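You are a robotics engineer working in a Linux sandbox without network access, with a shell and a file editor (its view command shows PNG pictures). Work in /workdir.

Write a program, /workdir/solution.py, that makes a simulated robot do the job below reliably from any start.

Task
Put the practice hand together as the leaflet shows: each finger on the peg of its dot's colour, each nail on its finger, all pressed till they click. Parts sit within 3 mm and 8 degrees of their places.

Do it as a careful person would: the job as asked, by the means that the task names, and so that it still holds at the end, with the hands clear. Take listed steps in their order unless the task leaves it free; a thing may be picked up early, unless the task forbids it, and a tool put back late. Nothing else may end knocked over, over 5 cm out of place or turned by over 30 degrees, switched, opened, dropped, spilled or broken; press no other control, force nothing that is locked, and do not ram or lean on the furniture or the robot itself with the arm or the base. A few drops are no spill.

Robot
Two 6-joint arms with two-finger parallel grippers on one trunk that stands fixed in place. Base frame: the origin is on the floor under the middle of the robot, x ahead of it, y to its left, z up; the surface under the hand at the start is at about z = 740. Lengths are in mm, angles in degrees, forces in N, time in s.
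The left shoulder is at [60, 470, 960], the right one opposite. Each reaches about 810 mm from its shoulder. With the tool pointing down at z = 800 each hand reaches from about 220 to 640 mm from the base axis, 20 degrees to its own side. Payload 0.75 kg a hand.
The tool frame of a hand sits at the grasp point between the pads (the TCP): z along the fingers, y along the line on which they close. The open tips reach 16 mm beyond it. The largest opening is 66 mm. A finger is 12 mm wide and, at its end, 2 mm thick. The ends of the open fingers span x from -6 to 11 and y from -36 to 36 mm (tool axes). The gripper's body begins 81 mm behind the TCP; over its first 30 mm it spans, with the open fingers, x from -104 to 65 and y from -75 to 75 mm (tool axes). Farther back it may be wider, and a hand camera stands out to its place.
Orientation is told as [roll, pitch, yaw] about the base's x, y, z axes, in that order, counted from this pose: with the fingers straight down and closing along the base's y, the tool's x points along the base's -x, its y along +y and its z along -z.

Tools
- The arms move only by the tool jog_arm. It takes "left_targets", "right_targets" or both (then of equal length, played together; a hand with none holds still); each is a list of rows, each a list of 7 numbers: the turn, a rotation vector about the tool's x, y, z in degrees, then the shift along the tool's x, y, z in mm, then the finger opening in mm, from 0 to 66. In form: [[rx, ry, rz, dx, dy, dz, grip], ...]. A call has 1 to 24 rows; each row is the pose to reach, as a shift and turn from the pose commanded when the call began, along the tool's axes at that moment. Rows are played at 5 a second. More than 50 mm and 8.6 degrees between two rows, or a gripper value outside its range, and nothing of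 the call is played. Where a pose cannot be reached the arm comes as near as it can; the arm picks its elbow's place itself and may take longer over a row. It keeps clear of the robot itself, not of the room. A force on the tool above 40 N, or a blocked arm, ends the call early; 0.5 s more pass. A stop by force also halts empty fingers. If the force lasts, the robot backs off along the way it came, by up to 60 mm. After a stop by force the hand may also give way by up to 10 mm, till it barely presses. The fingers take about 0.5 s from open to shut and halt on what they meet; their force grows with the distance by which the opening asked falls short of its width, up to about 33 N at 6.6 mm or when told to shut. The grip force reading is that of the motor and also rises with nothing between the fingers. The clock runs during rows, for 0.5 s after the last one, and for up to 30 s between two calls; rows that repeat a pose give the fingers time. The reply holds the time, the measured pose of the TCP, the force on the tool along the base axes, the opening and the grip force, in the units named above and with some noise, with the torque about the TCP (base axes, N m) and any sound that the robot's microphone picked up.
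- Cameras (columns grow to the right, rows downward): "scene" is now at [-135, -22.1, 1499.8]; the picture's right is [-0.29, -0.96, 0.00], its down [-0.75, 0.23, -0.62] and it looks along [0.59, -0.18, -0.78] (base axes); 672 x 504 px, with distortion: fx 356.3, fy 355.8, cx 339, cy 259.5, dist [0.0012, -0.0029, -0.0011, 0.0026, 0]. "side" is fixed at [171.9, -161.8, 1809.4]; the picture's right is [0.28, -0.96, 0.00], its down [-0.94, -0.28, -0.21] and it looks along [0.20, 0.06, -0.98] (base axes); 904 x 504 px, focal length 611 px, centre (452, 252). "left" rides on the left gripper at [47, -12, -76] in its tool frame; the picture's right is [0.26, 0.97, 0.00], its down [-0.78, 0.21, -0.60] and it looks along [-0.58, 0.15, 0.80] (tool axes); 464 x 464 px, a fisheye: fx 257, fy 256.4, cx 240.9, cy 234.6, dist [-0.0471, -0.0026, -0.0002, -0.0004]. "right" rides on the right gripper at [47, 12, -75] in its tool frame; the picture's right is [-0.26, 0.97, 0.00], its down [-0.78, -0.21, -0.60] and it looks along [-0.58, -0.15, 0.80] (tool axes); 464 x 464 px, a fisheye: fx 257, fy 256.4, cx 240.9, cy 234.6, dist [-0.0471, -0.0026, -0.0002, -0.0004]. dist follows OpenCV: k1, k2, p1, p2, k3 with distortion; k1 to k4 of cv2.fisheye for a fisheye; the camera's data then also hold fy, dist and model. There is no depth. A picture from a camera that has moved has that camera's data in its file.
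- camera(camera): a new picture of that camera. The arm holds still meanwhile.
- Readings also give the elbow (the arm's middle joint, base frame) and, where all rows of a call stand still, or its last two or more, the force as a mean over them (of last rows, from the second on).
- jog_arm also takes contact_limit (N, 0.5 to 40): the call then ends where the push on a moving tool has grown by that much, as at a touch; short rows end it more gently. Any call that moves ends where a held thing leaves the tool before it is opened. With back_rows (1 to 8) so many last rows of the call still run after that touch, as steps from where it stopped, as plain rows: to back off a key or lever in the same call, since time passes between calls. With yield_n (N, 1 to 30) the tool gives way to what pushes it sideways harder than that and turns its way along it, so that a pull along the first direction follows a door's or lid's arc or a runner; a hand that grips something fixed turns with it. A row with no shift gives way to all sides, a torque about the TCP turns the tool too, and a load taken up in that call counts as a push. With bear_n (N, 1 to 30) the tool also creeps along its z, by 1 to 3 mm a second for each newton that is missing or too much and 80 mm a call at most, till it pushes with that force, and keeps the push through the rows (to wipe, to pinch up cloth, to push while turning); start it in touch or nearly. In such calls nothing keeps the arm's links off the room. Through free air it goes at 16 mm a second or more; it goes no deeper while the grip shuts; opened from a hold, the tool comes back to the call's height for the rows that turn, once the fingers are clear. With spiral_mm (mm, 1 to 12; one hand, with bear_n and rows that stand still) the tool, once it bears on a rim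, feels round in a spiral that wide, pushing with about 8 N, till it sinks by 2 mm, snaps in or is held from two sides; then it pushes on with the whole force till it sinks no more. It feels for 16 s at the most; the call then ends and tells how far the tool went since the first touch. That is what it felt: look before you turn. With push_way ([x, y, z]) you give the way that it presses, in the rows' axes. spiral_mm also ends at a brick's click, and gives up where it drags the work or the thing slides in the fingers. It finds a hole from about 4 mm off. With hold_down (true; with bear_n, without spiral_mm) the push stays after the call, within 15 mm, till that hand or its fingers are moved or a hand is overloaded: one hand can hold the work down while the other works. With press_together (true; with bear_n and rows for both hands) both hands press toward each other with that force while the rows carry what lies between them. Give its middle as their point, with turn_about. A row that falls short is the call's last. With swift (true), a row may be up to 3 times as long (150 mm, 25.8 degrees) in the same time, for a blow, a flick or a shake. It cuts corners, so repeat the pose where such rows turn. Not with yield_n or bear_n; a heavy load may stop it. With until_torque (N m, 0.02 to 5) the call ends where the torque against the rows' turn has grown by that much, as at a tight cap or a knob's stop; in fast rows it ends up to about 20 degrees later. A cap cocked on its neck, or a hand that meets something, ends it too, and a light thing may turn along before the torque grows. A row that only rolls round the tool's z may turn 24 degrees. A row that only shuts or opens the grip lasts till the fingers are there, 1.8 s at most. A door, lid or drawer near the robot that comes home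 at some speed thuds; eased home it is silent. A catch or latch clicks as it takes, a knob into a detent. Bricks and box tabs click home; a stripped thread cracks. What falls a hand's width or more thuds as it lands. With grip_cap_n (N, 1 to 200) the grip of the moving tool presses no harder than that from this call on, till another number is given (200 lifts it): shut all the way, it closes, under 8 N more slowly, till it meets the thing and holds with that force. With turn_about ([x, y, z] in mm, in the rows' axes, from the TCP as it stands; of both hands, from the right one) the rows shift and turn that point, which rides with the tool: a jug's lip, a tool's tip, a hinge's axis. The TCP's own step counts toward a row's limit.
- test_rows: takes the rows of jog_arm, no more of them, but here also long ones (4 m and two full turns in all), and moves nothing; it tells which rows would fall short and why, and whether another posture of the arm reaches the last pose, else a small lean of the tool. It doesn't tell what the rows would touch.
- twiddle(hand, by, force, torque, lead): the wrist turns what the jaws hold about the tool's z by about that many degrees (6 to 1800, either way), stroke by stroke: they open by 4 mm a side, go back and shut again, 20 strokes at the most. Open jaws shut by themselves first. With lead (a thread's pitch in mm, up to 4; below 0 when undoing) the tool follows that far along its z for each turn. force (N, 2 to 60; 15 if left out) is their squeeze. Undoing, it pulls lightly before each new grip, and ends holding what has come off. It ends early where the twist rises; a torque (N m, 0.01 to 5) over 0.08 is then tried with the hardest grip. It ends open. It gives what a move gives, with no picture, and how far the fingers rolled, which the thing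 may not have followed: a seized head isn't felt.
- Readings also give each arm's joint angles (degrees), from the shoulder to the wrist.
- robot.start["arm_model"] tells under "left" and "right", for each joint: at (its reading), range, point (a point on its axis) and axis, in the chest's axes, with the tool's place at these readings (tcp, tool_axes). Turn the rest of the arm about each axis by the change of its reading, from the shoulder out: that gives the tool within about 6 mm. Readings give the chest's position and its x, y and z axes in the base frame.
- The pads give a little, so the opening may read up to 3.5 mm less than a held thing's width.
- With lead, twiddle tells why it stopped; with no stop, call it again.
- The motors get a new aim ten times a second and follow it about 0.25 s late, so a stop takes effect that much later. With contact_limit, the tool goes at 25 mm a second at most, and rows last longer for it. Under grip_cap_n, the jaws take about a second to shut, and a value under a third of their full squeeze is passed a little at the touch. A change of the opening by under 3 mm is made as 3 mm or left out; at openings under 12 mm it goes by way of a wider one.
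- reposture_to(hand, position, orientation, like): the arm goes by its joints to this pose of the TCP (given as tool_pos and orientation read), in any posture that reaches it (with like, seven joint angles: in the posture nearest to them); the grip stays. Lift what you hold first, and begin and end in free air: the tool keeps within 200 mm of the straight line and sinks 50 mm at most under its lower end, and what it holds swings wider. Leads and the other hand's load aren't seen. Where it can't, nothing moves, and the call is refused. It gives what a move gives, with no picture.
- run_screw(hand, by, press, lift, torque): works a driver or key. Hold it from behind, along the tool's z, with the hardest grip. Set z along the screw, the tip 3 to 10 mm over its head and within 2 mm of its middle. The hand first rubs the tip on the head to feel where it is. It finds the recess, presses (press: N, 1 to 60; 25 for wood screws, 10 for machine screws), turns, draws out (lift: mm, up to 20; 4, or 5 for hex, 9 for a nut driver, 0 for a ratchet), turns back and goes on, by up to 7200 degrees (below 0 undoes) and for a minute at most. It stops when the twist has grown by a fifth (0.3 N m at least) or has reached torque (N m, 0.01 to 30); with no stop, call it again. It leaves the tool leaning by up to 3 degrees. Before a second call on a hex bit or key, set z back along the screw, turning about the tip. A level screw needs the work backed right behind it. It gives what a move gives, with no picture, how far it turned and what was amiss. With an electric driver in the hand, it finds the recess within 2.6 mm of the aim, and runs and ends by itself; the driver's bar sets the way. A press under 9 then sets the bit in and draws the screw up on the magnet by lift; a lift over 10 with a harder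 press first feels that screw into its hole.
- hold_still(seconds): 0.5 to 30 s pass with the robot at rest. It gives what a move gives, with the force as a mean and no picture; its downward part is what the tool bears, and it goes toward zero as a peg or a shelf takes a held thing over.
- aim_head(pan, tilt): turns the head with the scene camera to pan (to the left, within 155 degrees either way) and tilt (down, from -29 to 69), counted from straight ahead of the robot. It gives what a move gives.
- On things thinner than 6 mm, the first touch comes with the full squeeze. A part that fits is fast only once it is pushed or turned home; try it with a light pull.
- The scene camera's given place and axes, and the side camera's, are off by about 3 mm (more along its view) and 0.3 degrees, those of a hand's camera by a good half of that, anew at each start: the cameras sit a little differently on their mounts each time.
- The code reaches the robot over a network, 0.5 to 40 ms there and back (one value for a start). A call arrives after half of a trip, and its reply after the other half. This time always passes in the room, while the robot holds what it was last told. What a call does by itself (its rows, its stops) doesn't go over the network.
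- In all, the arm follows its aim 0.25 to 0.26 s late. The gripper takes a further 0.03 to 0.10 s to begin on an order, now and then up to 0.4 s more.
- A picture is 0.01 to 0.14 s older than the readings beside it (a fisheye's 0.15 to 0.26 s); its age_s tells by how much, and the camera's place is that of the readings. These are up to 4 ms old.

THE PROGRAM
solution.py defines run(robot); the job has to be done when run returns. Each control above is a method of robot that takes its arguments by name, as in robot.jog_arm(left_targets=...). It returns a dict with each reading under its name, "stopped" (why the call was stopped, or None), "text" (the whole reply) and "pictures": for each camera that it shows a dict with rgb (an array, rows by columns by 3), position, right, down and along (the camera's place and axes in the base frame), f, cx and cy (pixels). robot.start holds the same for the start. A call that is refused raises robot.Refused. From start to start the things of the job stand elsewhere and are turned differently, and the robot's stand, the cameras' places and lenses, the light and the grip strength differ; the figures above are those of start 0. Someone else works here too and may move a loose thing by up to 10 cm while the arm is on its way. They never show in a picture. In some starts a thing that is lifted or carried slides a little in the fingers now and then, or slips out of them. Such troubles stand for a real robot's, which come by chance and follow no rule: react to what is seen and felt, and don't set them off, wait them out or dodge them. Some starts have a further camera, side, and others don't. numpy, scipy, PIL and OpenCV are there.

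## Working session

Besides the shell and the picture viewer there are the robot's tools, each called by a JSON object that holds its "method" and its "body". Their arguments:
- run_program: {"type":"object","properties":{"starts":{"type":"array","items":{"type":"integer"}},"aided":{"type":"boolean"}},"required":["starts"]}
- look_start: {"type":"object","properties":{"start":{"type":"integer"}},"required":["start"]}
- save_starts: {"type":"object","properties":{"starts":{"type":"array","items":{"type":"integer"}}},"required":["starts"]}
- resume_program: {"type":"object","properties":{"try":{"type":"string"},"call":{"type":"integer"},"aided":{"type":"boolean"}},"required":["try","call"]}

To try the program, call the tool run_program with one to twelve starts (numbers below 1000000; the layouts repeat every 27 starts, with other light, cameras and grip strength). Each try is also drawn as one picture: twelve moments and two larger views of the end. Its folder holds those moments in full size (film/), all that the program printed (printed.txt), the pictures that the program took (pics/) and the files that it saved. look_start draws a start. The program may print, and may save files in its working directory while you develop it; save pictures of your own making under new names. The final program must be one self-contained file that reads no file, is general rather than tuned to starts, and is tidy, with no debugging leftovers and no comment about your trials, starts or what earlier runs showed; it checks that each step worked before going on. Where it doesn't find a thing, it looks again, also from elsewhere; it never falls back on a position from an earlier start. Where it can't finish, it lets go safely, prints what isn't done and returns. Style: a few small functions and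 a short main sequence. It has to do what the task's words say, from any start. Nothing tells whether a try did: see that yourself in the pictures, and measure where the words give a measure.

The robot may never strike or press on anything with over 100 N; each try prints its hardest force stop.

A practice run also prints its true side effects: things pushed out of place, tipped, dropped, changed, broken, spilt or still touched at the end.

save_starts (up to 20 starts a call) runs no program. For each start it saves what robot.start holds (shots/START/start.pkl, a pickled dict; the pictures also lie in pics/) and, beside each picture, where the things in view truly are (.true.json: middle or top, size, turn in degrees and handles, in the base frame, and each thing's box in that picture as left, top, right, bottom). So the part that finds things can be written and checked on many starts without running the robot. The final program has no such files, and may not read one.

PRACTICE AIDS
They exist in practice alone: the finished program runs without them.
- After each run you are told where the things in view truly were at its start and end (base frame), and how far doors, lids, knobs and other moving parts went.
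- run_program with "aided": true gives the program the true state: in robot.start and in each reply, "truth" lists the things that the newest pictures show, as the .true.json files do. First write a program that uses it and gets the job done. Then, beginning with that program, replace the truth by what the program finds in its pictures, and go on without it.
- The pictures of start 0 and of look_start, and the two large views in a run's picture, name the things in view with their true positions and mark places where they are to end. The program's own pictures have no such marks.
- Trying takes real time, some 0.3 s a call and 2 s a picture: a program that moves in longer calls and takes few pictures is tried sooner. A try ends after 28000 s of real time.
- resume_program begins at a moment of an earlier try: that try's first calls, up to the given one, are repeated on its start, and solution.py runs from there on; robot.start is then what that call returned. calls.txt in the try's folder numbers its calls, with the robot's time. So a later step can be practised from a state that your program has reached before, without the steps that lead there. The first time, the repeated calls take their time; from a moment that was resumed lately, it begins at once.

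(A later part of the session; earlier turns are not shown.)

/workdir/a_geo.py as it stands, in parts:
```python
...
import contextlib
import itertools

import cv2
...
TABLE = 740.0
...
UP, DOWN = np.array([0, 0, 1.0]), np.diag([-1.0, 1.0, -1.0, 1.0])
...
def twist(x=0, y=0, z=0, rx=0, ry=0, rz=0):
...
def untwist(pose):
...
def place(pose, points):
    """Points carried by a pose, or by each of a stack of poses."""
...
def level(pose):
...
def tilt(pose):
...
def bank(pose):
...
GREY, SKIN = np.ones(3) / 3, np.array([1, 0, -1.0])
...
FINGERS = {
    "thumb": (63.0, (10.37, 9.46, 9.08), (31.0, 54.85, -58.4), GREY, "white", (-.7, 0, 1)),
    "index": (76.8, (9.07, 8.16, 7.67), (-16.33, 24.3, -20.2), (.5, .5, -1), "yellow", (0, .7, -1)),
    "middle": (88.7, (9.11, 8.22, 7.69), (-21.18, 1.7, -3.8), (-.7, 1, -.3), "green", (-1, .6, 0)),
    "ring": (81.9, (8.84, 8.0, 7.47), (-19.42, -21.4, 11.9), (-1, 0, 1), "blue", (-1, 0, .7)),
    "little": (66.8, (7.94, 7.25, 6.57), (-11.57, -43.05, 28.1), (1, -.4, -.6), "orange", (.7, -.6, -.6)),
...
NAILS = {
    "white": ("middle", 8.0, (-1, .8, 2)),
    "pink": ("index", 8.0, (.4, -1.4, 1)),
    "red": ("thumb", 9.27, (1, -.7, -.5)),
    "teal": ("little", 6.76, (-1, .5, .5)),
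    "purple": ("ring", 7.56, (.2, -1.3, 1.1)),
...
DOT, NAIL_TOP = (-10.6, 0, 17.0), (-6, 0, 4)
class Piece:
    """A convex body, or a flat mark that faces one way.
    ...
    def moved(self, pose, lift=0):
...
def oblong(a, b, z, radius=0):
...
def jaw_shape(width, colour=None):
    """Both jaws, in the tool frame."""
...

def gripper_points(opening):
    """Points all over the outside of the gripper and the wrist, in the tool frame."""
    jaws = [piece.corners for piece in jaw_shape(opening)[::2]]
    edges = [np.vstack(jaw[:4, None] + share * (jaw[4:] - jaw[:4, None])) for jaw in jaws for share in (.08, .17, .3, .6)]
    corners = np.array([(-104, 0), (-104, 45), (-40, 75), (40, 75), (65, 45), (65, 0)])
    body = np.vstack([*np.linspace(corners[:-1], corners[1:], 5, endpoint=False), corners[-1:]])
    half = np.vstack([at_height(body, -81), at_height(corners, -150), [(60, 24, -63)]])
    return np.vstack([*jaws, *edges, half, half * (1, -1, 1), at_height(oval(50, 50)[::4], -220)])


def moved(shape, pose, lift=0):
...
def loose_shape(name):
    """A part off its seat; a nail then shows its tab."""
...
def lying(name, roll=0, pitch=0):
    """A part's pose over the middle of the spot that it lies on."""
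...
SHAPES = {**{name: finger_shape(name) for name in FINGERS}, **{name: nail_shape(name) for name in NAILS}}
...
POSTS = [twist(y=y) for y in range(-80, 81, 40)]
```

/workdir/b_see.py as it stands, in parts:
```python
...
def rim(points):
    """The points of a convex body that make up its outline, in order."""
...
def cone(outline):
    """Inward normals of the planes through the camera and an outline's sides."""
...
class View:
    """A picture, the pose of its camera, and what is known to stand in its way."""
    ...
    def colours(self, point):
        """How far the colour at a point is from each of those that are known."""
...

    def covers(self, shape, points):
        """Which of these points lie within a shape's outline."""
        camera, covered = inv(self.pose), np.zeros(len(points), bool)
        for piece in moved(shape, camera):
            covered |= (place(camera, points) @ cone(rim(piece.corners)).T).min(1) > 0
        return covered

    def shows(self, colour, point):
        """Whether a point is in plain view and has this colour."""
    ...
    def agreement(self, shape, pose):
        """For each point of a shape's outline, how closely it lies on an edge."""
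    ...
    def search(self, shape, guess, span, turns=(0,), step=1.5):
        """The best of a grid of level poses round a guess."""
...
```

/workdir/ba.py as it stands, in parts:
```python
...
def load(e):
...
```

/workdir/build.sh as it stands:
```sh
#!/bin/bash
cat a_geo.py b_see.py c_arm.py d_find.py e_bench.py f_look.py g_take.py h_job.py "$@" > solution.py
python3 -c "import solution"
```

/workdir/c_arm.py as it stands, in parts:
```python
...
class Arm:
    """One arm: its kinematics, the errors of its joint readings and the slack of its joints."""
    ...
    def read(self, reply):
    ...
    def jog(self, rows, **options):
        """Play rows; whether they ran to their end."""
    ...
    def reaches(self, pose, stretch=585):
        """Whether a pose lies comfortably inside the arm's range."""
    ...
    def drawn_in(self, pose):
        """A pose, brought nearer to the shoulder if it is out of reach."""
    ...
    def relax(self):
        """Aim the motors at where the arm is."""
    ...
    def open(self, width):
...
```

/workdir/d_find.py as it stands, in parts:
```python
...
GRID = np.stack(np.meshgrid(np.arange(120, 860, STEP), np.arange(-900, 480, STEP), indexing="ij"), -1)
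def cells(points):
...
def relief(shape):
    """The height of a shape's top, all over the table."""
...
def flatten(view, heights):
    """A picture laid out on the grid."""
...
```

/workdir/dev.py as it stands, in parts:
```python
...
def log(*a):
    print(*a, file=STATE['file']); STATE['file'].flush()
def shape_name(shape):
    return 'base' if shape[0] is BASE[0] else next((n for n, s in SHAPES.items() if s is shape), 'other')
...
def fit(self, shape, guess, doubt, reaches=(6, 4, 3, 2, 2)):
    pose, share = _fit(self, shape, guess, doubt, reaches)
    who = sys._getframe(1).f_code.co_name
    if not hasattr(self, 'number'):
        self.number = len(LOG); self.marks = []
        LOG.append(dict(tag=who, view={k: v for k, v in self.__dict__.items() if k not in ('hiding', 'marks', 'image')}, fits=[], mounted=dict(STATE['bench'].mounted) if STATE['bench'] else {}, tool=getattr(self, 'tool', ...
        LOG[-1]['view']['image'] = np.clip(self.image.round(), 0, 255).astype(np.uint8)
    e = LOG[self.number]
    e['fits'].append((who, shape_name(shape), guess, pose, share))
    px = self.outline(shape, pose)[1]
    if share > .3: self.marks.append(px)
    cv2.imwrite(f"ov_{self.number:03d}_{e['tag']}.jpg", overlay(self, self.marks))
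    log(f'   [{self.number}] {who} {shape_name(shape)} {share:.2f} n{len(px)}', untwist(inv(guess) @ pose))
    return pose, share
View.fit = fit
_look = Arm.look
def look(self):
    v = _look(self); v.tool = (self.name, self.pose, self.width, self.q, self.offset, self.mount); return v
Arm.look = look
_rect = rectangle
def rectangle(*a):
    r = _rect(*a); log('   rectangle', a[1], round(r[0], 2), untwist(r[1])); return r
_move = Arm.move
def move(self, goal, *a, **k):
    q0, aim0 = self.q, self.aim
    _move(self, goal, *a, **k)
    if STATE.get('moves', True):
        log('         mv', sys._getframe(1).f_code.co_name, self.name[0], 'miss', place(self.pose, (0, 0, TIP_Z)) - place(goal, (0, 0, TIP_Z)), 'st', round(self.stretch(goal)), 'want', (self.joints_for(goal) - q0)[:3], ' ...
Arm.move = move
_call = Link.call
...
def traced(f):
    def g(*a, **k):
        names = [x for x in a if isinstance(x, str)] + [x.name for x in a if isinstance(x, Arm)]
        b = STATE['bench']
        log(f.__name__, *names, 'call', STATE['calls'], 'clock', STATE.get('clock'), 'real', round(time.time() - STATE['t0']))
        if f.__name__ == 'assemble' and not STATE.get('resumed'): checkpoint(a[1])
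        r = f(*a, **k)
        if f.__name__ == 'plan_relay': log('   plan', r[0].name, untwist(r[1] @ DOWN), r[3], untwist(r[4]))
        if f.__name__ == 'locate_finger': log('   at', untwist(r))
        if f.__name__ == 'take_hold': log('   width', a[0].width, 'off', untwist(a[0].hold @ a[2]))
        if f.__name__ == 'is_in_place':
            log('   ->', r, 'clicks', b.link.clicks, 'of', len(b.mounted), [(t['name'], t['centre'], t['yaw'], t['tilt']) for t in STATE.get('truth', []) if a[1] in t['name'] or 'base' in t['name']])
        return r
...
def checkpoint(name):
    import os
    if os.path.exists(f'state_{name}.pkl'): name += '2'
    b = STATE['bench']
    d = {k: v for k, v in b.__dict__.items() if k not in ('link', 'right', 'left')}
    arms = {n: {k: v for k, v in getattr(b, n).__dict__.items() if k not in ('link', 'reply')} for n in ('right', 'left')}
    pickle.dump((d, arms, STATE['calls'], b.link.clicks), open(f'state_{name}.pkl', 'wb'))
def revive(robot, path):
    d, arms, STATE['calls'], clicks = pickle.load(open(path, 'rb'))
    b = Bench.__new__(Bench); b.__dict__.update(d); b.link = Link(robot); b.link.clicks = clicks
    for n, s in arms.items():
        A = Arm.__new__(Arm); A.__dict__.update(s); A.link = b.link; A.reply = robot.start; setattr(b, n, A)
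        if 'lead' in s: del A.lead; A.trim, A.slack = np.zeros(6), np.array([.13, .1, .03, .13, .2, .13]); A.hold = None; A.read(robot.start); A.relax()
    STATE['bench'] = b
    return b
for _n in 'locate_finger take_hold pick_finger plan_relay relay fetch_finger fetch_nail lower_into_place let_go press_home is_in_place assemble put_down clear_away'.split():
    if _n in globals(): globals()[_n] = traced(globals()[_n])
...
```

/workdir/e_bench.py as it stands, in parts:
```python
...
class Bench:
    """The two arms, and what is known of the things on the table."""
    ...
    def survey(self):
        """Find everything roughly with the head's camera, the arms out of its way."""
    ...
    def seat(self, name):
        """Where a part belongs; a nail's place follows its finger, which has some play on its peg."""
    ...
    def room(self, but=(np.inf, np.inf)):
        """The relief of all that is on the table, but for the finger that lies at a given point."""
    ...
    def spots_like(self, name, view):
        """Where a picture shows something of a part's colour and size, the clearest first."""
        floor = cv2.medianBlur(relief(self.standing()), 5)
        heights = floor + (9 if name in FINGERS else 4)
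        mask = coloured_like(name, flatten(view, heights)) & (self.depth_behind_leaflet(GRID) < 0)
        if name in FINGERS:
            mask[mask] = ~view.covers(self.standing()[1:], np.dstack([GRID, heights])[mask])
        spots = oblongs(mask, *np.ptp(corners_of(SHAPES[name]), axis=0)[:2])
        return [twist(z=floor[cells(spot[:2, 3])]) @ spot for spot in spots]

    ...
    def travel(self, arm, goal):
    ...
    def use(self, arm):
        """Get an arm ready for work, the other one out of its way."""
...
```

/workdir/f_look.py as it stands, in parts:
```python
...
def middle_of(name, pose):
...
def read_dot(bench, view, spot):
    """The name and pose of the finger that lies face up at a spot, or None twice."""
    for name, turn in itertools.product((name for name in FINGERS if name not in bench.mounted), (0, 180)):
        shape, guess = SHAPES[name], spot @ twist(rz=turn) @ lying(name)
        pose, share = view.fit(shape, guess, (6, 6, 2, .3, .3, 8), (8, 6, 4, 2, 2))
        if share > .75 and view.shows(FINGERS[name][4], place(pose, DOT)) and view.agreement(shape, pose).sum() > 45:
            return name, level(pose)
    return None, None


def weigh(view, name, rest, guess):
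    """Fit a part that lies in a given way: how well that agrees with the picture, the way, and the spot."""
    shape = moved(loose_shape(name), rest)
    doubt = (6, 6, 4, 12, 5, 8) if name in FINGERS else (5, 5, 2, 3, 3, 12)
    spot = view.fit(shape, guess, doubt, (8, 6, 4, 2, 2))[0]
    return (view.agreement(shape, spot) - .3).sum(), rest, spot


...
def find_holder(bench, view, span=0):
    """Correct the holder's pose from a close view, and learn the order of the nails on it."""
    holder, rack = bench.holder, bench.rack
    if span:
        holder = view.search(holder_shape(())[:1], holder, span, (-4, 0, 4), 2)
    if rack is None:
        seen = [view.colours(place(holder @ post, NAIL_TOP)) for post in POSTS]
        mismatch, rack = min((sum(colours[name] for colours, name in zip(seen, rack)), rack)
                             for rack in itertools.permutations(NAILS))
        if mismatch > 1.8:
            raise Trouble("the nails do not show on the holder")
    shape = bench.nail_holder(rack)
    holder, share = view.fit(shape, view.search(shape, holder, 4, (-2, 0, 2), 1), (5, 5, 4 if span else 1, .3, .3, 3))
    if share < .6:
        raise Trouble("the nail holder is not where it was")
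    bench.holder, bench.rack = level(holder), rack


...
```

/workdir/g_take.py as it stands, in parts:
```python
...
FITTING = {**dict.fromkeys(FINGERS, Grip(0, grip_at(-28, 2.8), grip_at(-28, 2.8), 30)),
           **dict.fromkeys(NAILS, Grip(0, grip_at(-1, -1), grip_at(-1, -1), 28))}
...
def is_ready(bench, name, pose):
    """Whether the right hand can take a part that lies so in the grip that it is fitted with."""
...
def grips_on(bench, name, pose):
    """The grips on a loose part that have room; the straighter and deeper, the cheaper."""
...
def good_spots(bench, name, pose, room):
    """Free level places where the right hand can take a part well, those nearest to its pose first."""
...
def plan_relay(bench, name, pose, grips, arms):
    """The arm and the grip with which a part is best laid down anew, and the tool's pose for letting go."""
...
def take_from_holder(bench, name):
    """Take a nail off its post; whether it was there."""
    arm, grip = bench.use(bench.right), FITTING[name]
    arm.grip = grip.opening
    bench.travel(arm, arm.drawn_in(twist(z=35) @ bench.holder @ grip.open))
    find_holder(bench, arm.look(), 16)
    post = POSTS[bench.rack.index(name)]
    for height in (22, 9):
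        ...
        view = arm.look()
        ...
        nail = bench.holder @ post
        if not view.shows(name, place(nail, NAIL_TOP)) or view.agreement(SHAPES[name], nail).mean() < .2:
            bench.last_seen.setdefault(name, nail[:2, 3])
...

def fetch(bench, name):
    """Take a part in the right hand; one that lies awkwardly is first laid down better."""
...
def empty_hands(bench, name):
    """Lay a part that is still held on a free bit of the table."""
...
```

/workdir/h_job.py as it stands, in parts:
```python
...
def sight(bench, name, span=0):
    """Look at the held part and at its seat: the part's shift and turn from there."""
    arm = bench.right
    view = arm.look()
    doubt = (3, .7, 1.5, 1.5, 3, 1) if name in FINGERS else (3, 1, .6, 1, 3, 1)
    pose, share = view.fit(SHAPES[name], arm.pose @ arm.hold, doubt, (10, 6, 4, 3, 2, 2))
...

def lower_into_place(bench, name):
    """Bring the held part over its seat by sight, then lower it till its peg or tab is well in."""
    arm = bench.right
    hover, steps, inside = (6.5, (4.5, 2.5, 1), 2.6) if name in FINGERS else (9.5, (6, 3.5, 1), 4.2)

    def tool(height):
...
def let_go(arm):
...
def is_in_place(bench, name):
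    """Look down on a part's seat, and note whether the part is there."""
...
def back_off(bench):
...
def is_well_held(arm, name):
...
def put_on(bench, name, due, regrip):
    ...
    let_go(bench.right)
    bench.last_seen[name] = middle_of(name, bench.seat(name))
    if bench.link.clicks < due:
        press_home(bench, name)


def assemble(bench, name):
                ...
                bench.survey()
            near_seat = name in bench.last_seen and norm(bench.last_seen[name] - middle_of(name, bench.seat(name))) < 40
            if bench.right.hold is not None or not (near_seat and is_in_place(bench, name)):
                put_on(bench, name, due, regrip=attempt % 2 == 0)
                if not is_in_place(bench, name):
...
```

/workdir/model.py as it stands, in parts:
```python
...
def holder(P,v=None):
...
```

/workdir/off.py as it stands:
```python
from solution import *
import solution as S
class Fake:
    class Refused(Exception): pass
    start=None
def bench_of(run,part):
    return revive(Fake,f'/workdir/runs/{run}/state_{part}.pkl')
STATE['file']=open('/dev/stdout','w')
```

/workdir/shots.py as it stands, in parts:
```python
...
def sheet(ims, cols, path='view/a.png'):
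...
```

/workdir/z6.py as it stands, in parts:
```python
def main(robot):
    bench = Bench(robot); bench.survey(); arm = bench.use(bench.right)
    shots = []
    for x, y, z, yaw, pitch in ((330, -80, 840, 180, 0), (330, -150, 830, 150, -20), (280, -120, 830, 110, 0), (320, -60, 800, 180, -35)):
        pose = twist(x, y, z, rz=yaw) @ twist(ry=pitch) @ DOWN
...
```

```bash
cd /workdir; python3 - <<'E'
s=open('h_job.py').read()
s=s.replace('''    lower_into_place(bench, name)
    let_go(bench.right)
    bench.last_seen[name] = middle_of(name, bench.seat(name))
''','''    bench.last_seen[name] = middle_of(name, bench.seat(name))
    lower_into_place(bench, name)
    let_go(bench.right)
''')
s=s.replace('''            near_seat = name in bench.last_seen and norm(bench.last_seen[name] - middle_of(name, bench.seat(name))) < 40
            if bench.right.hold is not None or not (near_seat and is_in_place(bench, name)):
''','''            may_be_there = (attempt or name in bench.mounted) and bench.right.hold is None and bench.left.hold is None
            if not (may_be_there and is_in_place(bench, name)):
''')
s=s.replace('''    arm = bench.right
    arm.grip = 50
''','''    arm = bench.use(bench.right)
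    arm.grip = 50
''')
open('h_job.py','w').write(s)
s=open('f_look.py').read()
a=s.index('    for name, turn in itertools.product((name for'); b=s.index('def weigh')
s=s[:a]+'''    found = [(45, None, None)]
    for name, turn in itertools.product((name for name in FINGERS if name not in bench.mounted), (0, 180)):
        pose, share = view.fit(SHAPES[name], spot @ twist(rz=turn) @ lying(name), (6, 6, 2, .3, .3, 8), (8, 6, 4, 2, 2))
        if share > .72 and view.shows(FINGERS[name][4], place(pose, DOT)):
            found.append((view.agreement(SHAPES[name], pose).sum(), name, level(pose)))
    return max(found, key=first)[1:]


'''+s[b:]
open('f_look.py','w').write(s)
s=open('a_geo.py').read()
s=s.replace("def gripper_points(","@functools.lru_cache(99)\ndef gripper_points(").replace("import itertools\n","import functools\nimport itertools\n")
open('a_geo.py','w').write(s)
s=open('dev.py').read()
s=s.replace("'locate_finger take_hold pick_finger plan_relay relay fetch_finger fetch_nail lower_into_place let_go press_home is_in_place assemble put_down clear_away'","'locate examine take_hold pick_up plan_relay fetch take_from_holder lower_into_place let_go press_home is_in_place assemble put_down clear_away'")
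s=s.replace("log('   plan', r[0].name, untwist(r[1] @ DOWN), r[3], untwist(r[4]))","log('   plan', r[0].name, 'cost %.1f' % r[1].cost, 'tool', eul(a[2] @ r[1].open @ DOWN), 'open', r[1].opening, 'release', eul(r[3] @ DOWN), 'lie', eul(r[3] @ inv(r[1].shut)))")
s=s.replace("if f.__name__ == 'locate_finger': log('   at', untwist(r))","if f.__name__ in ('locate', 'examine'): log('   at', r if r is None else eul(r), [(t['centre'], t['yaw'], t['tilt']) for t in STATE.get('truth', []) if a[1] in t['name']])")
s=s.replace("untwist(a[0].hold @ a[2])","untwist(a[0].hold @ a[2].shut)")
s=s.replace("def shape_name(shape):","def eul(p): return np.r_[p[:3, 3], Rotation.from_matrix(p[:3, :3]).as_euler('xyz', degrees=True)].round(1)\ndef shape_name(shape):")
s=s.replace('''    who = sys._getframe(1).f_code.co_name
''','''    who = sys._getframe(1).f_code.co_name
    if who in ('weigh', 'read_dot'): return pose, share
    note(self, who, shape, guess, pose, share)
    return pose, share
def note(self, who, shape, guess, pose, share):
''')
s=s.replace('''untwist(inv(guess) @ pose))
    return pose, share
View.fit = fit''','''untwist(inv(guess) @ pose))
View.fit = fit
_read_dot = read_dot
def read_dot(bench, view, spot):
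    name, pose = _read_dot(bench, view, spot)
    if name: note(view, 'read_dot', SHAPES[name], pose, pose, .99)
    return name, pose
_look_at = Bench.look_at
def look_at(self, spot, *a):
    v = _look_at(self, spot, *a); log('  look_at', spot, v.tool[0]); note(v, 'look', [Piece([oblong(3, 3, 0)], GREY)], twist(*spot, TABLE), twist(*spot, TABLE), .5); STATE['view'] = v; return v
Bench.look_at = look_at
_examine = examine
def examine(bench, name, fits):
    log('   fits', [(round(f[0]), round(bank(f[2] @ f[1]))) for f in sorted(fits, key=first)[::-1][:4]])
    r = _examine(bench, name, fits)
    if r is not None: note(STATE['view'], 'examine', loose_shape(name), r, r, STATE['view'].agreement(loose_shape(name), r).mean())
    return r''')
s=s.replace('''    STATE['bench'] = b
    return b''','''    if not hasattr(b, 'random'): b.random, b.attempt, b.overview, b.last_seen, b.loose = np.random.default_rng(0), 0, None, {}, []
    STATE['bench'] = b
    return b''')
s=s.replace("if k not in ('link', 'right', 'left')}","if k not in ('link', 'right', 'left')} | dict(overview=None)")
open('dev.py','w').write(s)
E
./build.sh dev.py
cat > v5.py <<'E'
# offline: survey on logged head views; holder nail agreement
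from off import *
import glob, pickle, time
from shots import sheet
def view_of(e):
    v = View.__new__(View); v.__dict__.update(e['view']); v.image = v.image.astype(np.float32); v.hiding = []
    if e['tool']: v.hiding = moved(jaw_shape(e['tool'][2]), e['tool'][1])
    return v
if __name__ == '__main__':
  View.fit = S._fit; S.rectangle = S._rect
  ims = []
  for run in sorted(glob.glob('runs/031_*') + glob.glob('runs/029_*')):
    L = pickle.load(open(run + '/log.pkl', 'rb')); out = []
    b = Bench.__new__(Bench); b.park = lambda a: None; b.left = b.right = None; b.rack = None; b.last_seen = {}
    E = [e for e in L if e['tag'] == 'survey']; seen = set()
    for e in E:
        if len(e['mounted']) in seen: continue
        seen.add(len(e['mounted']))
        v = view_of(e); b.mounted = e['mounted']
        class K:
            call = staticmethod(lambda *a, **k: None); picture = staticmethod(lambda c: v)
        b.link = K; t0 = time.time()
        try: b.survey()
        except Trouble: out.append('X'); continue
        n = 5 - sum(m in FINGERS for m in b.mounted)
        out.append('%d/%d h%.0f,%.0f' % (len(b.loose), n, *b.holder[:2, 3]))
        if len(b.loose) != n or 'all' in sys.argv:
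            a = np.clip(flatten(v, relief([]) + 9), 0, 255).astype(np.uint8)[..., ::-1].copy()
            for p in [place(s, oblong(47, 12, 0))[[0, 1, 3, 2]] for s in b.loose] + [place(b.holder, oblong(26, 105, 0))[[0, 1, 3, 2]]]:
                cv2.polylines(a, [np.column_stack(cells(p)[::-1]).astype(np.int32)], True, (0, 255, 255))
            ims.append(a[:300, 100:650][::-1, ::-1])
    print(run[5:], out, '%.1f' % (time.time() - t0))
  print(len(ims)); sheet(ims[:15], 3)
E
python3 v5.py
```

```text
029_start100 ['8/5 h326,-506', '6/4 h326,-506', '7/3 h326,-506', '5/2 h326,-506', '5/1 h326,-506', '6/0 h326,-506'] 0.9
029_start101 ['6/5 h333,-626', '6/4 h335,-625', '5/3 h335,-625', '6/2 h335,-625', '6/1 h335,-625', '5/0 h335,-625', '5/0 h333,-624'] 0.9
029_start102 ['9/5 h475,-462', '8/4 h475,-462', '8/3 h475,-462', '8/2 h473,-463', '8/1 h475,-462', '7/0 h473,-463'] 0.9
029_start103 ['9/5 h354,-512', '8/4 h354,-512', '7/3 h354,-512', '7/2 h354,-512', '7/1 h354,-512', '6/0 h354,-512'] 0.9
029_start104 ['8/5 h481,-528', '7/4 h481,-528', '6/3 h481,-528', '6/2 h479,-534', '7/1 h481,-528', '5/0 h479,-534'] 0.9
029_start105 ['6/5 h538,-597', '5/4 h538,-597', '6/3 h538,-597', '6/2 h536,-596', '6/1 h538,-597', '5/0 h538,-597'] 0.9
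029_start106 ['8/5 h500,-616', '8/4 h500,-616', '7/3 h500,-616', '8/2 h498,-614', '6/1 h500,-616', '8/0 h500,-616'] 0.9
029_start107 ['10/5 h352,-502', '9/4 h353,-501', '7/3 h353,-501', '8/2 h352,-502', '8/1 h352,-502', '8/0 h352,-502'] 0.8
031_start1000 ['8/5 h403,-502', '7/4 h398,-506', '6/3 h398,-506', '7/2 h398,-506', '6/1 h398,-506', '6/0 h398,-506', '6/0 h398,-506', '5/0 h398,-502'] 0.8
031_start1001 ['10/5 h368,-467', '9/4 h368,-467', '8/3 h368,-467', '9/2 h368,-467', '6/1 h368,-467'] 0.9
031_start1002 ['6/5 h492,-690', '6/4 h492,-690', '7/3 h492,-690', '7/2 h492,-690', '7/1 h492,-690', '5/0 h489,-683'] 0.9
031_start1003 ['9/5 h287,-460', '8/4 h287,-460', '7/3 h287,-460', '7/2 h287,-460', '5/1 h289,-456'] 0.9
031_start1004 ['9/5 h476,-636', '9/4 h476,-636', '9/3 h476,-636', '7/2 h474,-636', '6/1 h474,-636'] 0.9
031_start1005 ['6/5 h339,-590', '6/4 h339,-590', '5/3 h339,-590', '6/2 h339,-590', '4/1 h341,-591'] 0.9
031_start1006 ['7/5 h505,-510', '6/4 h506,-510', '5/3 h506,-510', '5/2 h505,-510', '5/1 h506,-510'] 0.8
031_start1007 ['8/5 h363,-514', '10/4 h365,-512', '9/3 h365,-512', '8/2 h363,-511', '7/1 h362,-512'] 0.9
031_start1008 ['9/5 h342,-450', '10/4 h344,-450', '9/3 h342,-448', '7/2 h344,-448', '6/1 h344,-448'] 0.9
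031_start1009 ['6/5 h346,-600', '6/4 h348,-600', '5/3 h348,-600', '6/2 h346,-600', '6/1 h346,-600'] 0.9
031_start1010 ['6/5 h458,-577', '6/4 h458,-577', '5/3 h458,-577', '6/2 h458,-577', '5/1 h458,-577', '6/0 h455,-569', '5/0 h453,-575'] 0.9
031_start1011 ['9/5 h307,-497', '7/4 h307,-497', '6/3 h306,-499', '6/2 h307,-497', '6/1 h306,-499', '5/0 h308,-496', '5/0 h308,-496'] 0.8
117
```

View /workdir/view/a.png

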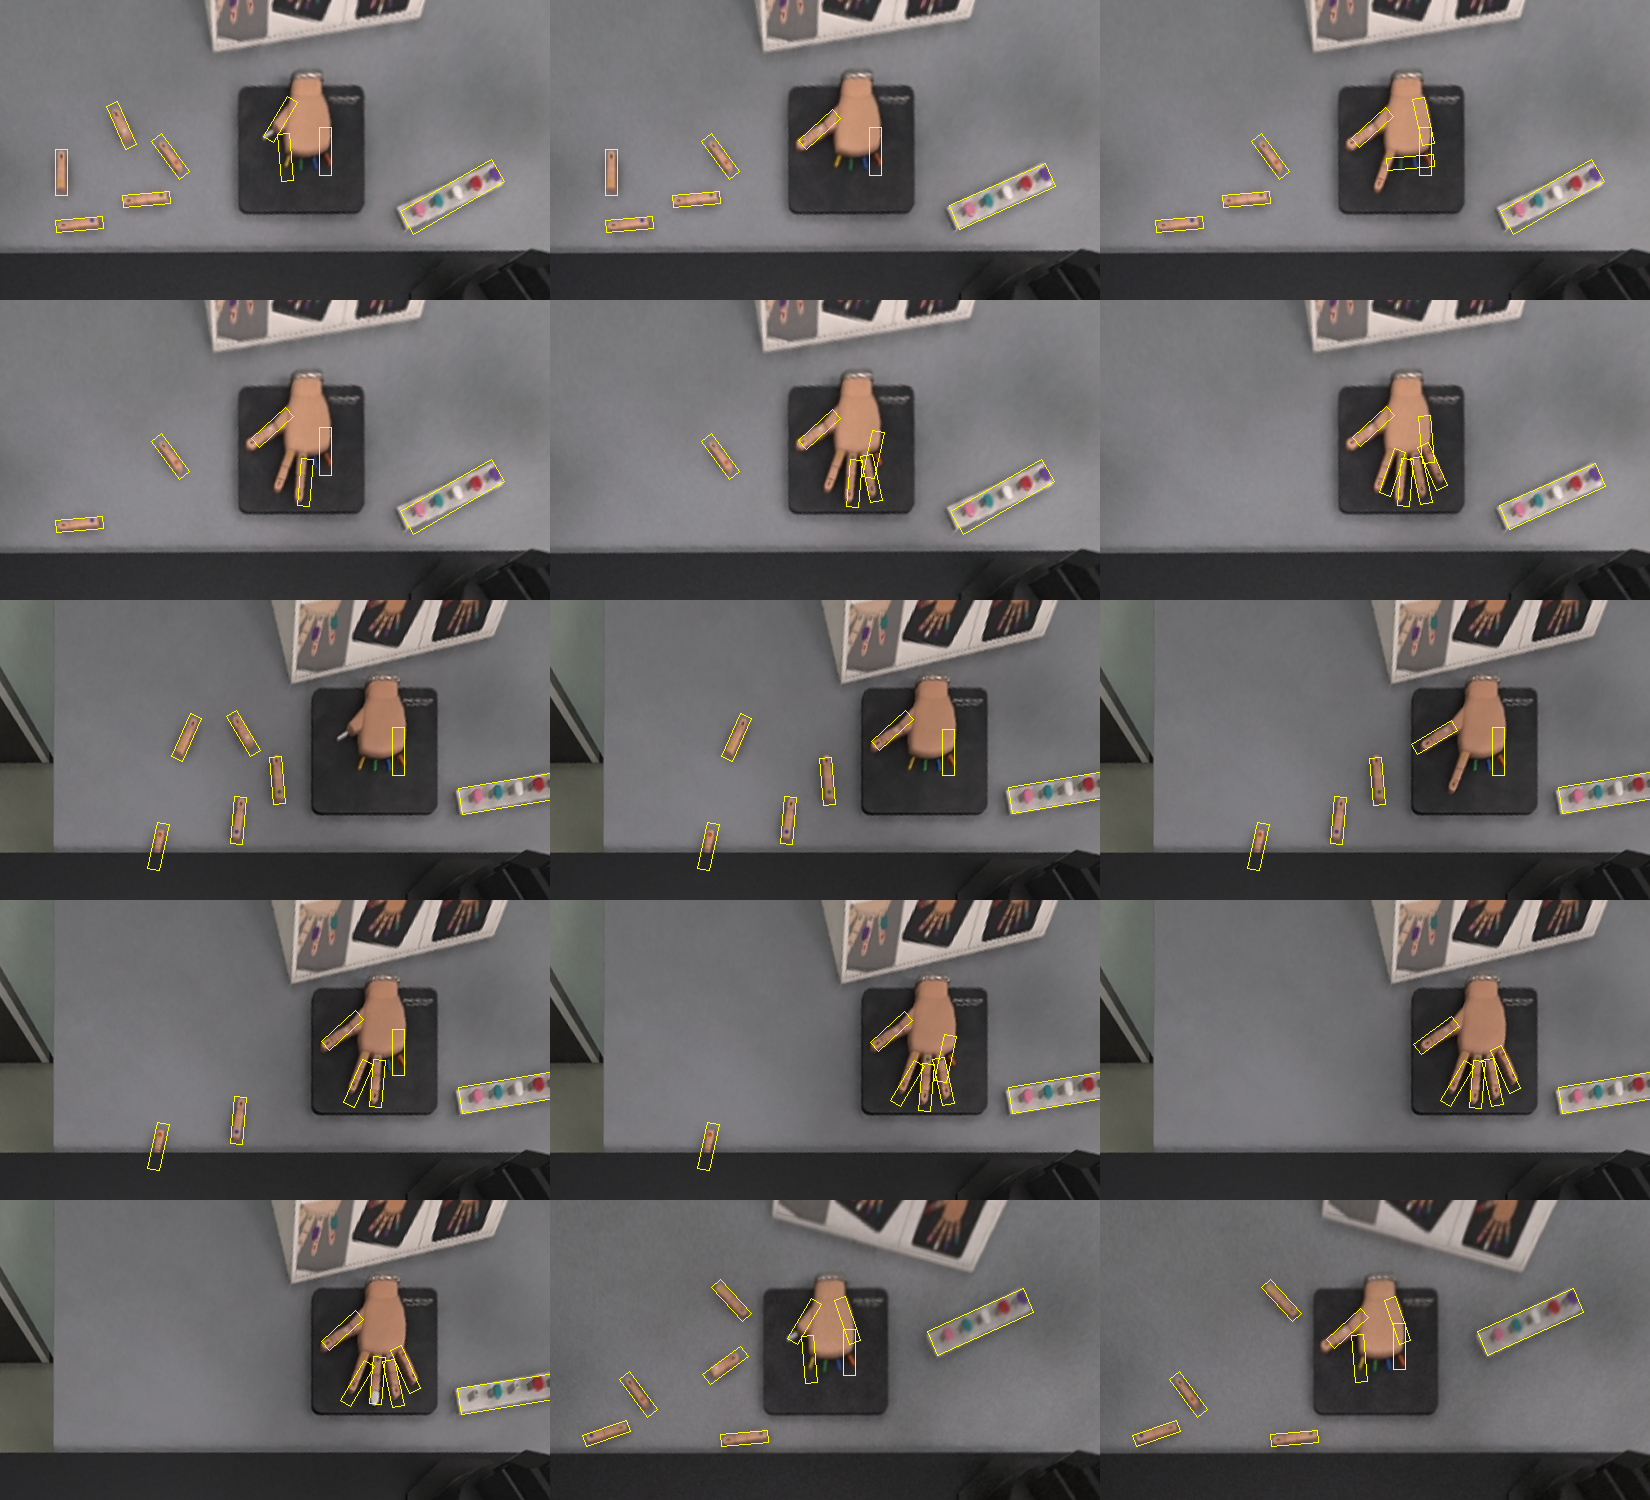

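```bash
cd /workdir; python3 - <<'E'
s=open('b_see.py').read()
s=s.replace('''    def covers(self, shape, points):''','''    def covers(self, shape, points, margin=0):''').replace("cone(rim(piece.corners)).T).min(1) > 0","cone(rim(piece.corners)).T).min(1) > -margin")
open('b_see.py','w').write(s)
s=open('e_bench.py').read()
s=s.replace("np.dstack([GRID, heights])[mask])","np.dstack([GRID, heights])[mask], 6)")
open('e_bench.py','w').write(s)
E
./build.sh dev.py; python3 v5.py | sed 's/ h[0-9,-]*//g' | tr -d "',"
cat > v6.py <<'E'
from v5 import *
View.fit = S._fit
pres={n:[] for n in NAILS}; empt={n:[] for n in NAILS}; mism=[]; seat={n:[] for n in SHAPES}
for run in sorted(glob.glob('runs/031_*') + glob.glob('runs/029_*')):
    L = pickle.load(open(run + '/log.pkl', 'rb'))
    try: rack = pickle.load(open(run + '/state_purple.pkl', 'rb'))[0]['rack']
    except FileNotFoundError: continue
    if run[-4:] in ('1000','1010','1011'): continue
    firstv=True
    for e in L:
        if e['tag']=='find_holder' and e['fits'][-1][4]>.6:
            v=view_of(e); h=level(e['fits'][-1][3])
            if firstv: mism.append(round(sum(v.colours(place(h@p,NAIL_TOP))[n] for n,p in zip(rack,POSTS)),2)); firstv=False
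            for n,p in zip(rack,POSTS):
                if norm((h@p)[:2,3]-e['tool'][1][:2,3])<45 and e['tool'][1][2,3]-h[2,3]<42 and not v.covers(v.hiding,[place(h@p,NAIL_TOP)])[0]:
                    (empt if n in e['mounted'] else pres)[n].append((v.agreement(SHAPES[n],h@p).mean(), v.shows(n,place(h@p,NAIL_TOP))))
        for who,n,g,p,sh in e['fits']:
            if who=='is_in_place' and sh>.55:
                v=view_of(e); c,pt=(FINGERS[n][4],DOT) if n in FINGERS else (n,NAIL_TOP)
                seat[n].append(v.shows(c,place(p,pt)))
for n in NAILS:
    for t,d in (('present',pres),('empty',empt)):
        a=np.array(d[n]); print(n,t,len(a), np.percentile(a[:,0],[0,5,50,95,100]) if len(a) else '', a[:,1].mean() if len(a) else '')
print(mism); print({n:(sum(v),len(v)) for n,v in seat.items()})
E
python3 v6.py
```

```text
white present 40 [0.21 0.26 0.5  0.61 0.69] 1.0
white empty 60 [0.   0.   0.02 0.08 0.1 ] 1.0
pink present 38 [0.48 0.52 0.69 0.8  0.82] 1.0
pink empty 30 [0. 0. 0. 0. 0.] 0.0
red present 70 [0.45 0.48 0.74 0.85 0.88] 1.0
red empty 30 [0. 0. 0. 0. 0.] 0.0
teal present 95 [0.5  0.63 0.77 0.88 0.91] 1.0
teal empty 4 [0. 0. 0. 0. 0.] 0.0
purple present 63 [0.26 0.47 0.71 0.85 0.88] 1.0
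purple empty 4 [0. 0. 0. 0. 0.] 0.0
[np.float64(0.21), np.float64(0.22), np.float64(0.15), np.float64(0.1), np.float64(0.22), np.float64(0.1), np.float64(0.31), np.float64(0.09), np.float64(0.33), np.float64(0.09), np.float64(0.14), np.float64(0.09), np.float64(0.22), np.float64(0.21), np.float64(0.14), np.float64(0.11), np.float64(0.1)]
{'thumb': (17, 17), 'index': (17, 17), 'middle': (15, 15), 'ring': (17, 17), 'little': (17, 17), 'white': (15, 15), 'pink': (17, 17), 'red': (18, 18), 'teal': (17, 17), 'purple': (16, 16)}
```

```bash
cd /workdir; sed -i 's/nail).mean() < .2:/nail).mean() < .15:/' g_take.py; sed -i 's/mismatch > 1.8/mismatch > 1.1/' f_look.py; sed -i "s#STATE\['file'\]=open('/dev/stdout','w')#import sys; STATE['file']=sys.stdout#" off.py; ./build.sh dev.py; python3 v5.py | sed 's/ h[0-9,-]*//g' | tr -d "'," | cat
```

```text
029_start100 [5/5 4/4 3/3 2/2 1/1 0/0] 0.8
029_start101 [5/5 4/4 3/3 2/2 1/1 0/0 0/0] 0.7
029_start102 [5/5 4/4 3/3 2/2 1/1 0/0] 0.8
029_start103 [5/5 4/4 3/3 2/2 1/1 0/0] 0.7
029_start104 [5/5 4/4 3/3 2/2 1/1 0/0] 0.8
029_start105 [5/5 4/4 3/3 2/2 1/1 0/0] 0.8
029_start106 [5/5 4/4 3/3 2/2 1/1 0/0] 0.9
029_start107 [5/5 4/4 3/3 2/2 1/1 0/0] 0.9
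031_start1000 [5/5 4/4 3/3 2/2 1/1 0/0 0/0 0/0] 0.8
031_start1001 [6/5 5/4 4/3 3/2 1/1] 0.9
031_start1002 [5/5 4/4 3/3 2/2 1/1 0/0] 0.8
031_start1003 [5/5 4/4 3/3 2/2 1/1] 0.8
031_start1004 [5/5 4/4 3/3 2/2 1/1] 0.7
031_start1005 [5/5 4/4 3/3 2/2 1/1] 0.8
031_start1006 [5/5 4/4 3/3 2/2 1/1] 0.7
031_start1007 [5/5 4/4 3/3 2/2 1/1] 0.8
031_start1008 [5/5 4/4 3/3 2/2 1/1] 0.8
031_start1009 [5/5 4/4 3/3 2/2 1/1] 0.8
031_start1010 [5/5 4/4 3/3 2/2 1/1 0/0 0/0] 0.8
031_start1011 [5/5 4/4 3/3 2/2 1/1 0/0 0/0] 0.8
4
```

```bash
cd /workdir; cat > v7.py <<'E'
from v5 import *
import re
View.fit = S._fit; S.rectangle = S._rect
class Fk(Fake): start = None
def bench_at(run, part, L):
    d, arms, calls, clicks = pickle.load(open(f'{run}/state_{part}.pkl', 'rb'))
    b = Bench.__new__(Bench); b.__dict__.update(d); b.random, b.attempt, b.last_seen = np.random.default_rng(0), 0, {}
    for n, s in arms.items():
        A = Arm.__new__(Arm); A.__dict__.update(s); A.hold = None; setattr(b, n, A)
    e = next(e for e in L if e['tag'] == 'survey' and set(e['mounted']) == set(b.mounted))
    v = view_of(e); b.park = lambda a: None
    class K:
        call = staticmethod(lambda *a, **k: None); picture = staticmethod(lambda c: v)
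    b.link = K; b.survey(); S.STATE['bench'] = b
    return b
S.log = lambda *a: None
if __name__ == '__main__':
  for run in sorted(glob.glob('runs/031_*') + glob.glob('runs/029_*')):
    L = pickle.load(open(run + '/log.pkl', 'rb')); txt = open(run + '/log.txt').read(); out = []
    for part in FINGERS:
        m = re.search(r'locate_finger %s .*?   at \[(.*?)\]' % part, txt, re.S)
        try: b = bench_at(run, part, L)
        except (StopIteration, FileNotFoundError): continue
        pose = twist(*map(float, m.group(1).split())); t0 = time.time()
        if is_ready(b, part, pose): out.append('ready'); continue
        try:
            arm, g, spot, rel = plan_relay(b, part, pose, grips_on(b, part, pose), (b.right, b.left))
            out.append('%s c%.1f t%.0f z%.0f %.0fs' % (arm.name[0], g.cost, tilt(rel @ DOWN), spot[2, 3], time.time() - t0))
        except Trouble: out.append('NONE %.0fs' % (time.time() - t0))
    print(run[5:], out, flush=True)
E
python3 v7.py
```

```text
029_start100 ['l c0.0 t0 z740 0s', 'l c0.0 t0 z740 0s', 'l c0.0 t0 z740 0s', 'l c0.0 t0 z740 0s', 'l c0.0 t0 z740 0s']
029_start101 ['r c0.6 t15 z740 0s', 'l c0.0 t0 z740 0s', 'ready', 'r c0.0 t0 z740 0s', 'l c1.1 t15 z740 0s']
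029_start102 ['l c0.0 t0 z740 0s', 'r c1.2 t30 z740 0s', 'r c2.1 t17 z740 0s', 'l c1.6 t8 z740 0s', 'l c0.0 t0 z740 0s']
029_start103 ['l c0.0 t0 z740 0s', 'l c0.6 t15 z740 0s', 'ready', 'l c0.0 t0 z740 0s', 'r c2.6 t41 z740 1s']
029_start104 ['l c0.0 t0 z740 0s', 'l c0.0 t0 z740 0s', 'ready', 'r c1.7 t41 z740 0s', 'l c1.2 t30 z740 0s']
029_start105 ['l c0.0 t0 z740 0s', 'ready', 'ready', 'l c0.0 t0 z740 0s', 'r c0.6 t15 z740 0s']
029_start106 ['l c0.0 t0 z740 0s', 'l c0.0 t0 z740 0s', 'r c0.0 t0 z740 0s', 'l c0.0 t0 z740 0s', 'ready']
029_start107 ['l c0.0 t0 z740 0s', 'l c0.0 t0 z740 0s', 'r c1.5 t8 z740 0s', 'l c0.0 t0 z740 0s', 'l c0.6 t15 z740 0s']
031_start1000 ['l c1.6 t17 z740 0s', 'r c0.6 t15 z740 0s', 'l c0.0 t0 z740 0s', 'l c0.6 t15 z740 0s', 'ready']
031_start1001 ['l c2.6 t41 z740 0s', 'l c0.0 t0 z740 0s', 'l c0.0 t0 z740 0s', 'l c0.6 t15 z740 0s', 'l c0.0 t0 z740 0s']
031_start1002 ['r c0.0 t0 z740 1s', 'l c1.6 t17 z740 0s', 'l c0.0 t0 z740 0s', 'ready', 'r c1.1 t15 z740 1s']
031_start1003 ['l c0.0 t0 z740 0s', 'l c0.0 t0 z740 0s', 'r c2.3 t17 z740 0s', 'l c0.0 t0 z740 0s', 'r c0.5 t0 z740 0s']
031_start1004 ['r c2.1 t41 z740 0s', 'l c0.0 t0 z740 0s', 'ready', 'l c0.0 t0 z740 0s', 'r c0.0 t0 z740 0s']
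031_start1005 ['l c0.0 t0 z740 0s', 'ready', 'r c1.2 t30 z740 0s', 'r c1.2 t30 z740 0s', 'r c1.0 t8 z740 0s']
031_start1006 ['ready', 'l c0.0 t0 z740 0s', 'r c0.0 t0 z740 0s', 'l c0.5 t0 z740 0s', 'l c0.0 t0 z740 0s']
031_start1007 ['r c0.6 t15 z740 0s', 'l c0.0 t0 z740 0s', 'ready', 'l c0.0 t0 z740 0s', 'l c0.0 t0 z740 0s']
031_start1008 ['l c0.0 t0 z740 0s', 'l c0.0 t0 z740 0s', 'l c0.0 t0 z740 0s', 'l c1.5 t8 z740 0s', 'l c0.0 t0 z740 0s']
031_start1009 ['r c0.6 t15 z740 0s', 'l c3.6 t41 z740 0s', 'l c0.0 t0 z740 0s', 'r c0.6 t15 z740 0s', 'l c0.0 t0 z740 0s']
031_start1010 ['l c0.0 t0 z740 0s', 'l c0.0 t0 z740 0s', 'r c0.6 t15 z740 0s', 'l c0.6 t15 z740 0s', 'r c1.1 t15 z740 0s']
031_start1011 ['l c0.0 t0 z740 0s', 'l c0.0 t0 z740 0s', 'l c1.1 t15 z740 0s', 'l c0.6 t15 z740 0s', 'l c0.0 t0 z740 0s']
```

```bash
cd /workdir; cat > z7.py <<'E'
def drop(bench, name, goal, rng, spread):
    arm = bench.right
    bench.travel(arm, goal)
    arm.hold = None
    arm.grip = arm.width + 4
    arm.jog([[rng.normal() * 3, 0, 0, rng.normal() * spread, rng.normal() * spread, 0]])
    arm.relax()
    bench.last_seen[name] = goal[:2, 3]
def refetch(bench, name):
    for attempt in range(4):
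        try:
            bench.attempt = attempt
            back_off(bench); bench.survey(); empty_hands(bench, name)
            fetch(bench, name)
            arm = bench.right
            arm.move(arm.drawn_in(twist(z=30) @ arm.pose))
            pose, share = arm.look().fit(SHAPES[name], arm.pose @ arm.hold, (3, 1, 1.5, 1.5, 3, 1), (10, 6, 4, 3, 2, 2))
            arm.hold = inv(arm.pose) @ pose
            log('RESULT', name, 'attempt', attempt, 'share', round(share, 2), untwist(arm.hold @ FITTING[name].shut), is_well_held(arm, name))
            return True
        except Trouble as t:
            if isinstance(t, Slip): bench.last_seen[name] = t.where
    log('RESULT', name, 'FAILED')
    return False
def main(robot):
    bench = Bench(robot); bench.survey(); arm = bench.right
    rng = np.random.default_rng(int(robot.start['right_tool_pos'][0] * 10))
    name = list(NAILS)[rng.integers(5)]
    if not refetch(bench, name): return
    for k in range(3):
        spots = good_spots(bench, 'thumb', twist(rng.uniform(280, 450), rng.uniform(-600, 0), rz=rng.uniform(-60, 60)), bench.room())
        spot = next(s for s in spots if arm.reaches(s @ FITTING[name].open))
        log('DROP', name, spot[:3, 3])
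        drop(bench, name, spot @ twist(z=rng.choice([25, 45, 65])) @ FITTING[name].open, rng, 8)
        if not refetch(bench, name): break
E
./build.sh dev.py z7.py
```

```text
(no output)
```

{"method": "run_program", "body": {"starts": [1000,1002,1004,1006], "aided": true}}

```text
start 1000: the program ran to its end; ended at 956 s after 476 calls; force stops 0; side effects: none; picture: runs/038_start1000/film.png
truly, at the start (base frame, mm): practice thumb middle [248.0, 152.0, 748.0], turned -140.0 degrees; red false nail middle [415.0, -537.0, 768.0], turned 4.0 degrees; practice index finger middle [509.0, -42.0, 748.0], turned 111.0 degrees; pink false nail middle [346.0, -441.0, 768.0], turned -34.0 degrees; practice middle finger middle [377.0, 195.0, 748.0], turned -28.0 degrees; white false nail middle [392.0, -506.0, 768.0], turned -50.0 degrees; practice ring finger middle [527.0, 46.0, 748.0], turned 56.0 degrees; purple false nail middle [438.0, -570.0, 768.0], turned -66.0 degrees; practice little finger middle [408.0, -17.0, 748.0], turned 29.0 degrees; teal false nail middle [368.0, -472.0, 768.0], turned -82.0 degrees; practice hand base middle [370.0, -250.0, 766.0], turned -90.0 degrees
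truly, at the end (base frame, mm): practice thumb middle [248.0, 152.0, 748.0], turned -140.0 degrees; red false nail middle [414.0, -536.0, 768.0], turned 4.0 degrees; practice index finger middle [509.0, -42.0, 748.0], turned 111.0 degrees; pink false nail middle [345.0, -440.0, 768.0], turned -34.0 degrees; practice middle finger middle [377.0, 195.0, 748.0], turned -28.0 degrees; white false nail middle [360.0, -722.0, 748.0], turned 102.0 degrees; practice ring finger middle [527.0, 46.0, 748.0], turned 56.0 degrees; purple false nail middle [437.0, -569.0, 768.0], turned -66.0 degrees; practice little finger middle [408.0, -17.0, 748.0], turned 29.0 degrees; teal false nail middle [368.0, -472.0, 768.0], turned -82.0 degrees; practice hand base middle [370.0, -250.0, 766.0], turned -90.0 degrees; nail holder middle [395.0, -502.0, 755.0], turned -54.0 degrees

start 1002: the program ran to its end; ended at 127 s after 68 calls; force stops 0; side effects: none; picture: runs/038_start1002/film.png
truly, at the start (base frame, mm): practice thumb middle [520.0, -171.0, 748.0], turned -174.0 degrees; red false nail middle [495.0, -725.0, 768.0], turned -27.0 degrees; practice index finger middle [579.0, 145.0, 748.0], turned 145.0 degrees; pink false nail middle [484.0, -607.0, 768.0], turned -65.0 degrees; practice middle finger middle [356.0, 58.0, 748.0], turned -153.0 degrees; white false nail middle [491.0, -687.0, 768.0], turned -81.0 degrees; practice ring finger middle [403.0, -65.0, 748.0], turned 79.0 degrees; purple false nail middle [498.0, -765.0, 768.0], turned -97.0 degrees; practice little finger middle [559.0, -51.0, 748.0], turned 120.0 degrees; teal false nail middle [488.0, -646.0, 768.0], turned -113.0 degrees; practice hand base middle [470.0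, -350.0, 766.0], turned -90.0 degrees
truly, at the end (base frame, mm): practice thumb middle [520.0, -171.0, 748.0], turned -174.0 degrees; red false nail middle [496.0, -725.0, 768.0], turned -27.0 degrees; practice index finger middle [579.0, 145.0, 748.0], turned 145.0 degrees; pink false nail middle [485.0, -607.0, 768.0], turned -65.0 degrees; practice middle finger middle [356.0, 58.0, 748.0], turned -153.0 degrees; white false nail middle [491.0, -686.0, 768.0], turned -81.0 degrees; practice ring finger middle [403.0, -65.0, 748.0], turned 79.0 degrees; purple false nail middle [498.0, -765.0, 768.0], turned -97.0 degrees; practice little finger middle [559.0, -51.0, 748.0], turned 120.0 degrees; teal false nail middle [227.0, -181.0, 745.0], turned -67.0 degrees; practice hand base middle [470.0, -350.0, 766.0], turned -90.0 degrees

start 1004: the program ran to its end; ended at 209 s after 114 calls; force stops 0; side effects: none; picture: runs/038_start1004/film.png
truly, at the start (base frame, mm): practice thumb middle [621.0, -66.0, 748.0], turned -143.0 degrees; red false nail middle [474.0, -668.0, 768.0], turned -23.0 degrees; practice index finger middle [337.0, 158.0, 748.0], turned 89.0 degrees; pink false nail middle [454.0, -551.0, 768.0], turned -61.0 degrees; practice middle finger middle [516.0, -98.0, 748.0], turned 58.0 degrees; white false nail middle [466.0, -630.0, 768.0], turned -77.0 degrees; practice ring finger middle [378.0, 27.0, 748.0], turned -77.0 degrees; purple false nail middle [479.0, -708.0, 768.0], turned -93.0 degrees; practice little finger middle [295.0, -124.0, 748.0], turned 64.0 degrees; teal false nail middle [460.0, -590.0, 768.0], turned -109.0 degrees; practice hand base middle [470.0, -300.0, 766.0],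 turned -90.0 degrees; practice hand leaflet middle [798.0, -380.0, 873.0], turned -86.0 degrees; nail holder middle [472.0, -629.0, 755.0], turned -81.0 degrees
truly, at the end (base frame, mm): practice thumb middle [621.0, -66.0, 748.0], turned -143.0 degrees; red false nail middle [474.0, -669.0, 768.0], turned -23.0 degrees; practice index finger middle [337.0, 158.0, 748.0], turned 89.0 degrees; pink false nail middle [454.0, -551.0, 768.0], turned -61.0 degrees; practice middle finger middle [516.0, -98.0, 748.0], turned 58.0 degrees; white false nail middle [466.0, -630.0, 768.0], turned -77.0 degrees; practice ring finger middle [378.0, 27.0, 748.0], turned -77.0 degrees; purple false nail middle [246.0, -358.0, 745.0], turned -109.0 degrees; practice little finger middle [295.0, -124.0, 748.0], turned 64.0 degrees; teal false nail middle [461.0, -590.0, 768.0], turned -109.0 degrees; practice hand base middle [470.0, -300.0, 766.0], turned -90.0 degrees; nail holder middle [472.0, -629.0, 755.0], turned -81.0 degrees

start 1006: the program ran to its end; ended at 264 s after 144 calls; force stops 0; side effects: none; picture: runs/038_start1006/film.png
truly, at the start (base frame, mm): practice thumb middle [324.0, -13.0, 748.0], turned -26.0 degrees; red false nail middle [521.0, -546.0, 768.0], turned -1.0 degrees; practice index finger middle [300.0, 192.0, 748.0], turned 42.0 degrees; pink false nail middle [460.0, -444.0, 768.0], turned -39.0 degrees; practice middle finger middle [407.0, -12.0, 748.0], turned -7.0 degrees; white false nail middle [500.0, -512.0, 768.0], turned -55.0 degrees; practice ring finger middle [561.0, 158.0, 748.0], turned 49.0 degrees; purple false nail middle [541.0, -580.0, 768.0], turned -71.0 degrees; practice little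 finger middle [478.0, 271.0, 748.0], turned 152.0 degrees; teal false nail middle [480.0, -477.0, 768.0], turned -87.0 degrees; practice hand base middle [470.0, -200.0, 766.0], turned -90.0 degrees
truly, at the end (base frame, mm): practice thumb middle [324.0, -13.0, 748.0], turned -26.0 degrees; red false nail middle [233.0, -221.0, 745.0], turned 123.0 degrees; practice index finger middle [300.0, 192.0, 748.0], turned 42.0 degrees; pink false nail middle [460.0, -444.0, 768.0], turned -39.0 degrees; practice middle finger middle [407.0, -12.0, 748.0], turned -7.0 degrees; white false nail middle [500.0, -513.0, 768.0], turned -55.0 degrees; practice ring finger middle [561.0, 158.0, 748.0], turned 49.0 degrees; purple false nail middle [541.0, -581.0, 768.0], turned -71.0 degrees; practice little finger middle [478.0, 271.0, 748.0], turned 152.0 degrees; teal false nail middle [480.0, -477.0, 768.0], turned -87.0 degrees; practice hand base middle [470.0, -200.0, 766.0], turned -90.0 degrees; nail holder middle [505.0, -509.0, 755.0], turned -59.0 degrees
```

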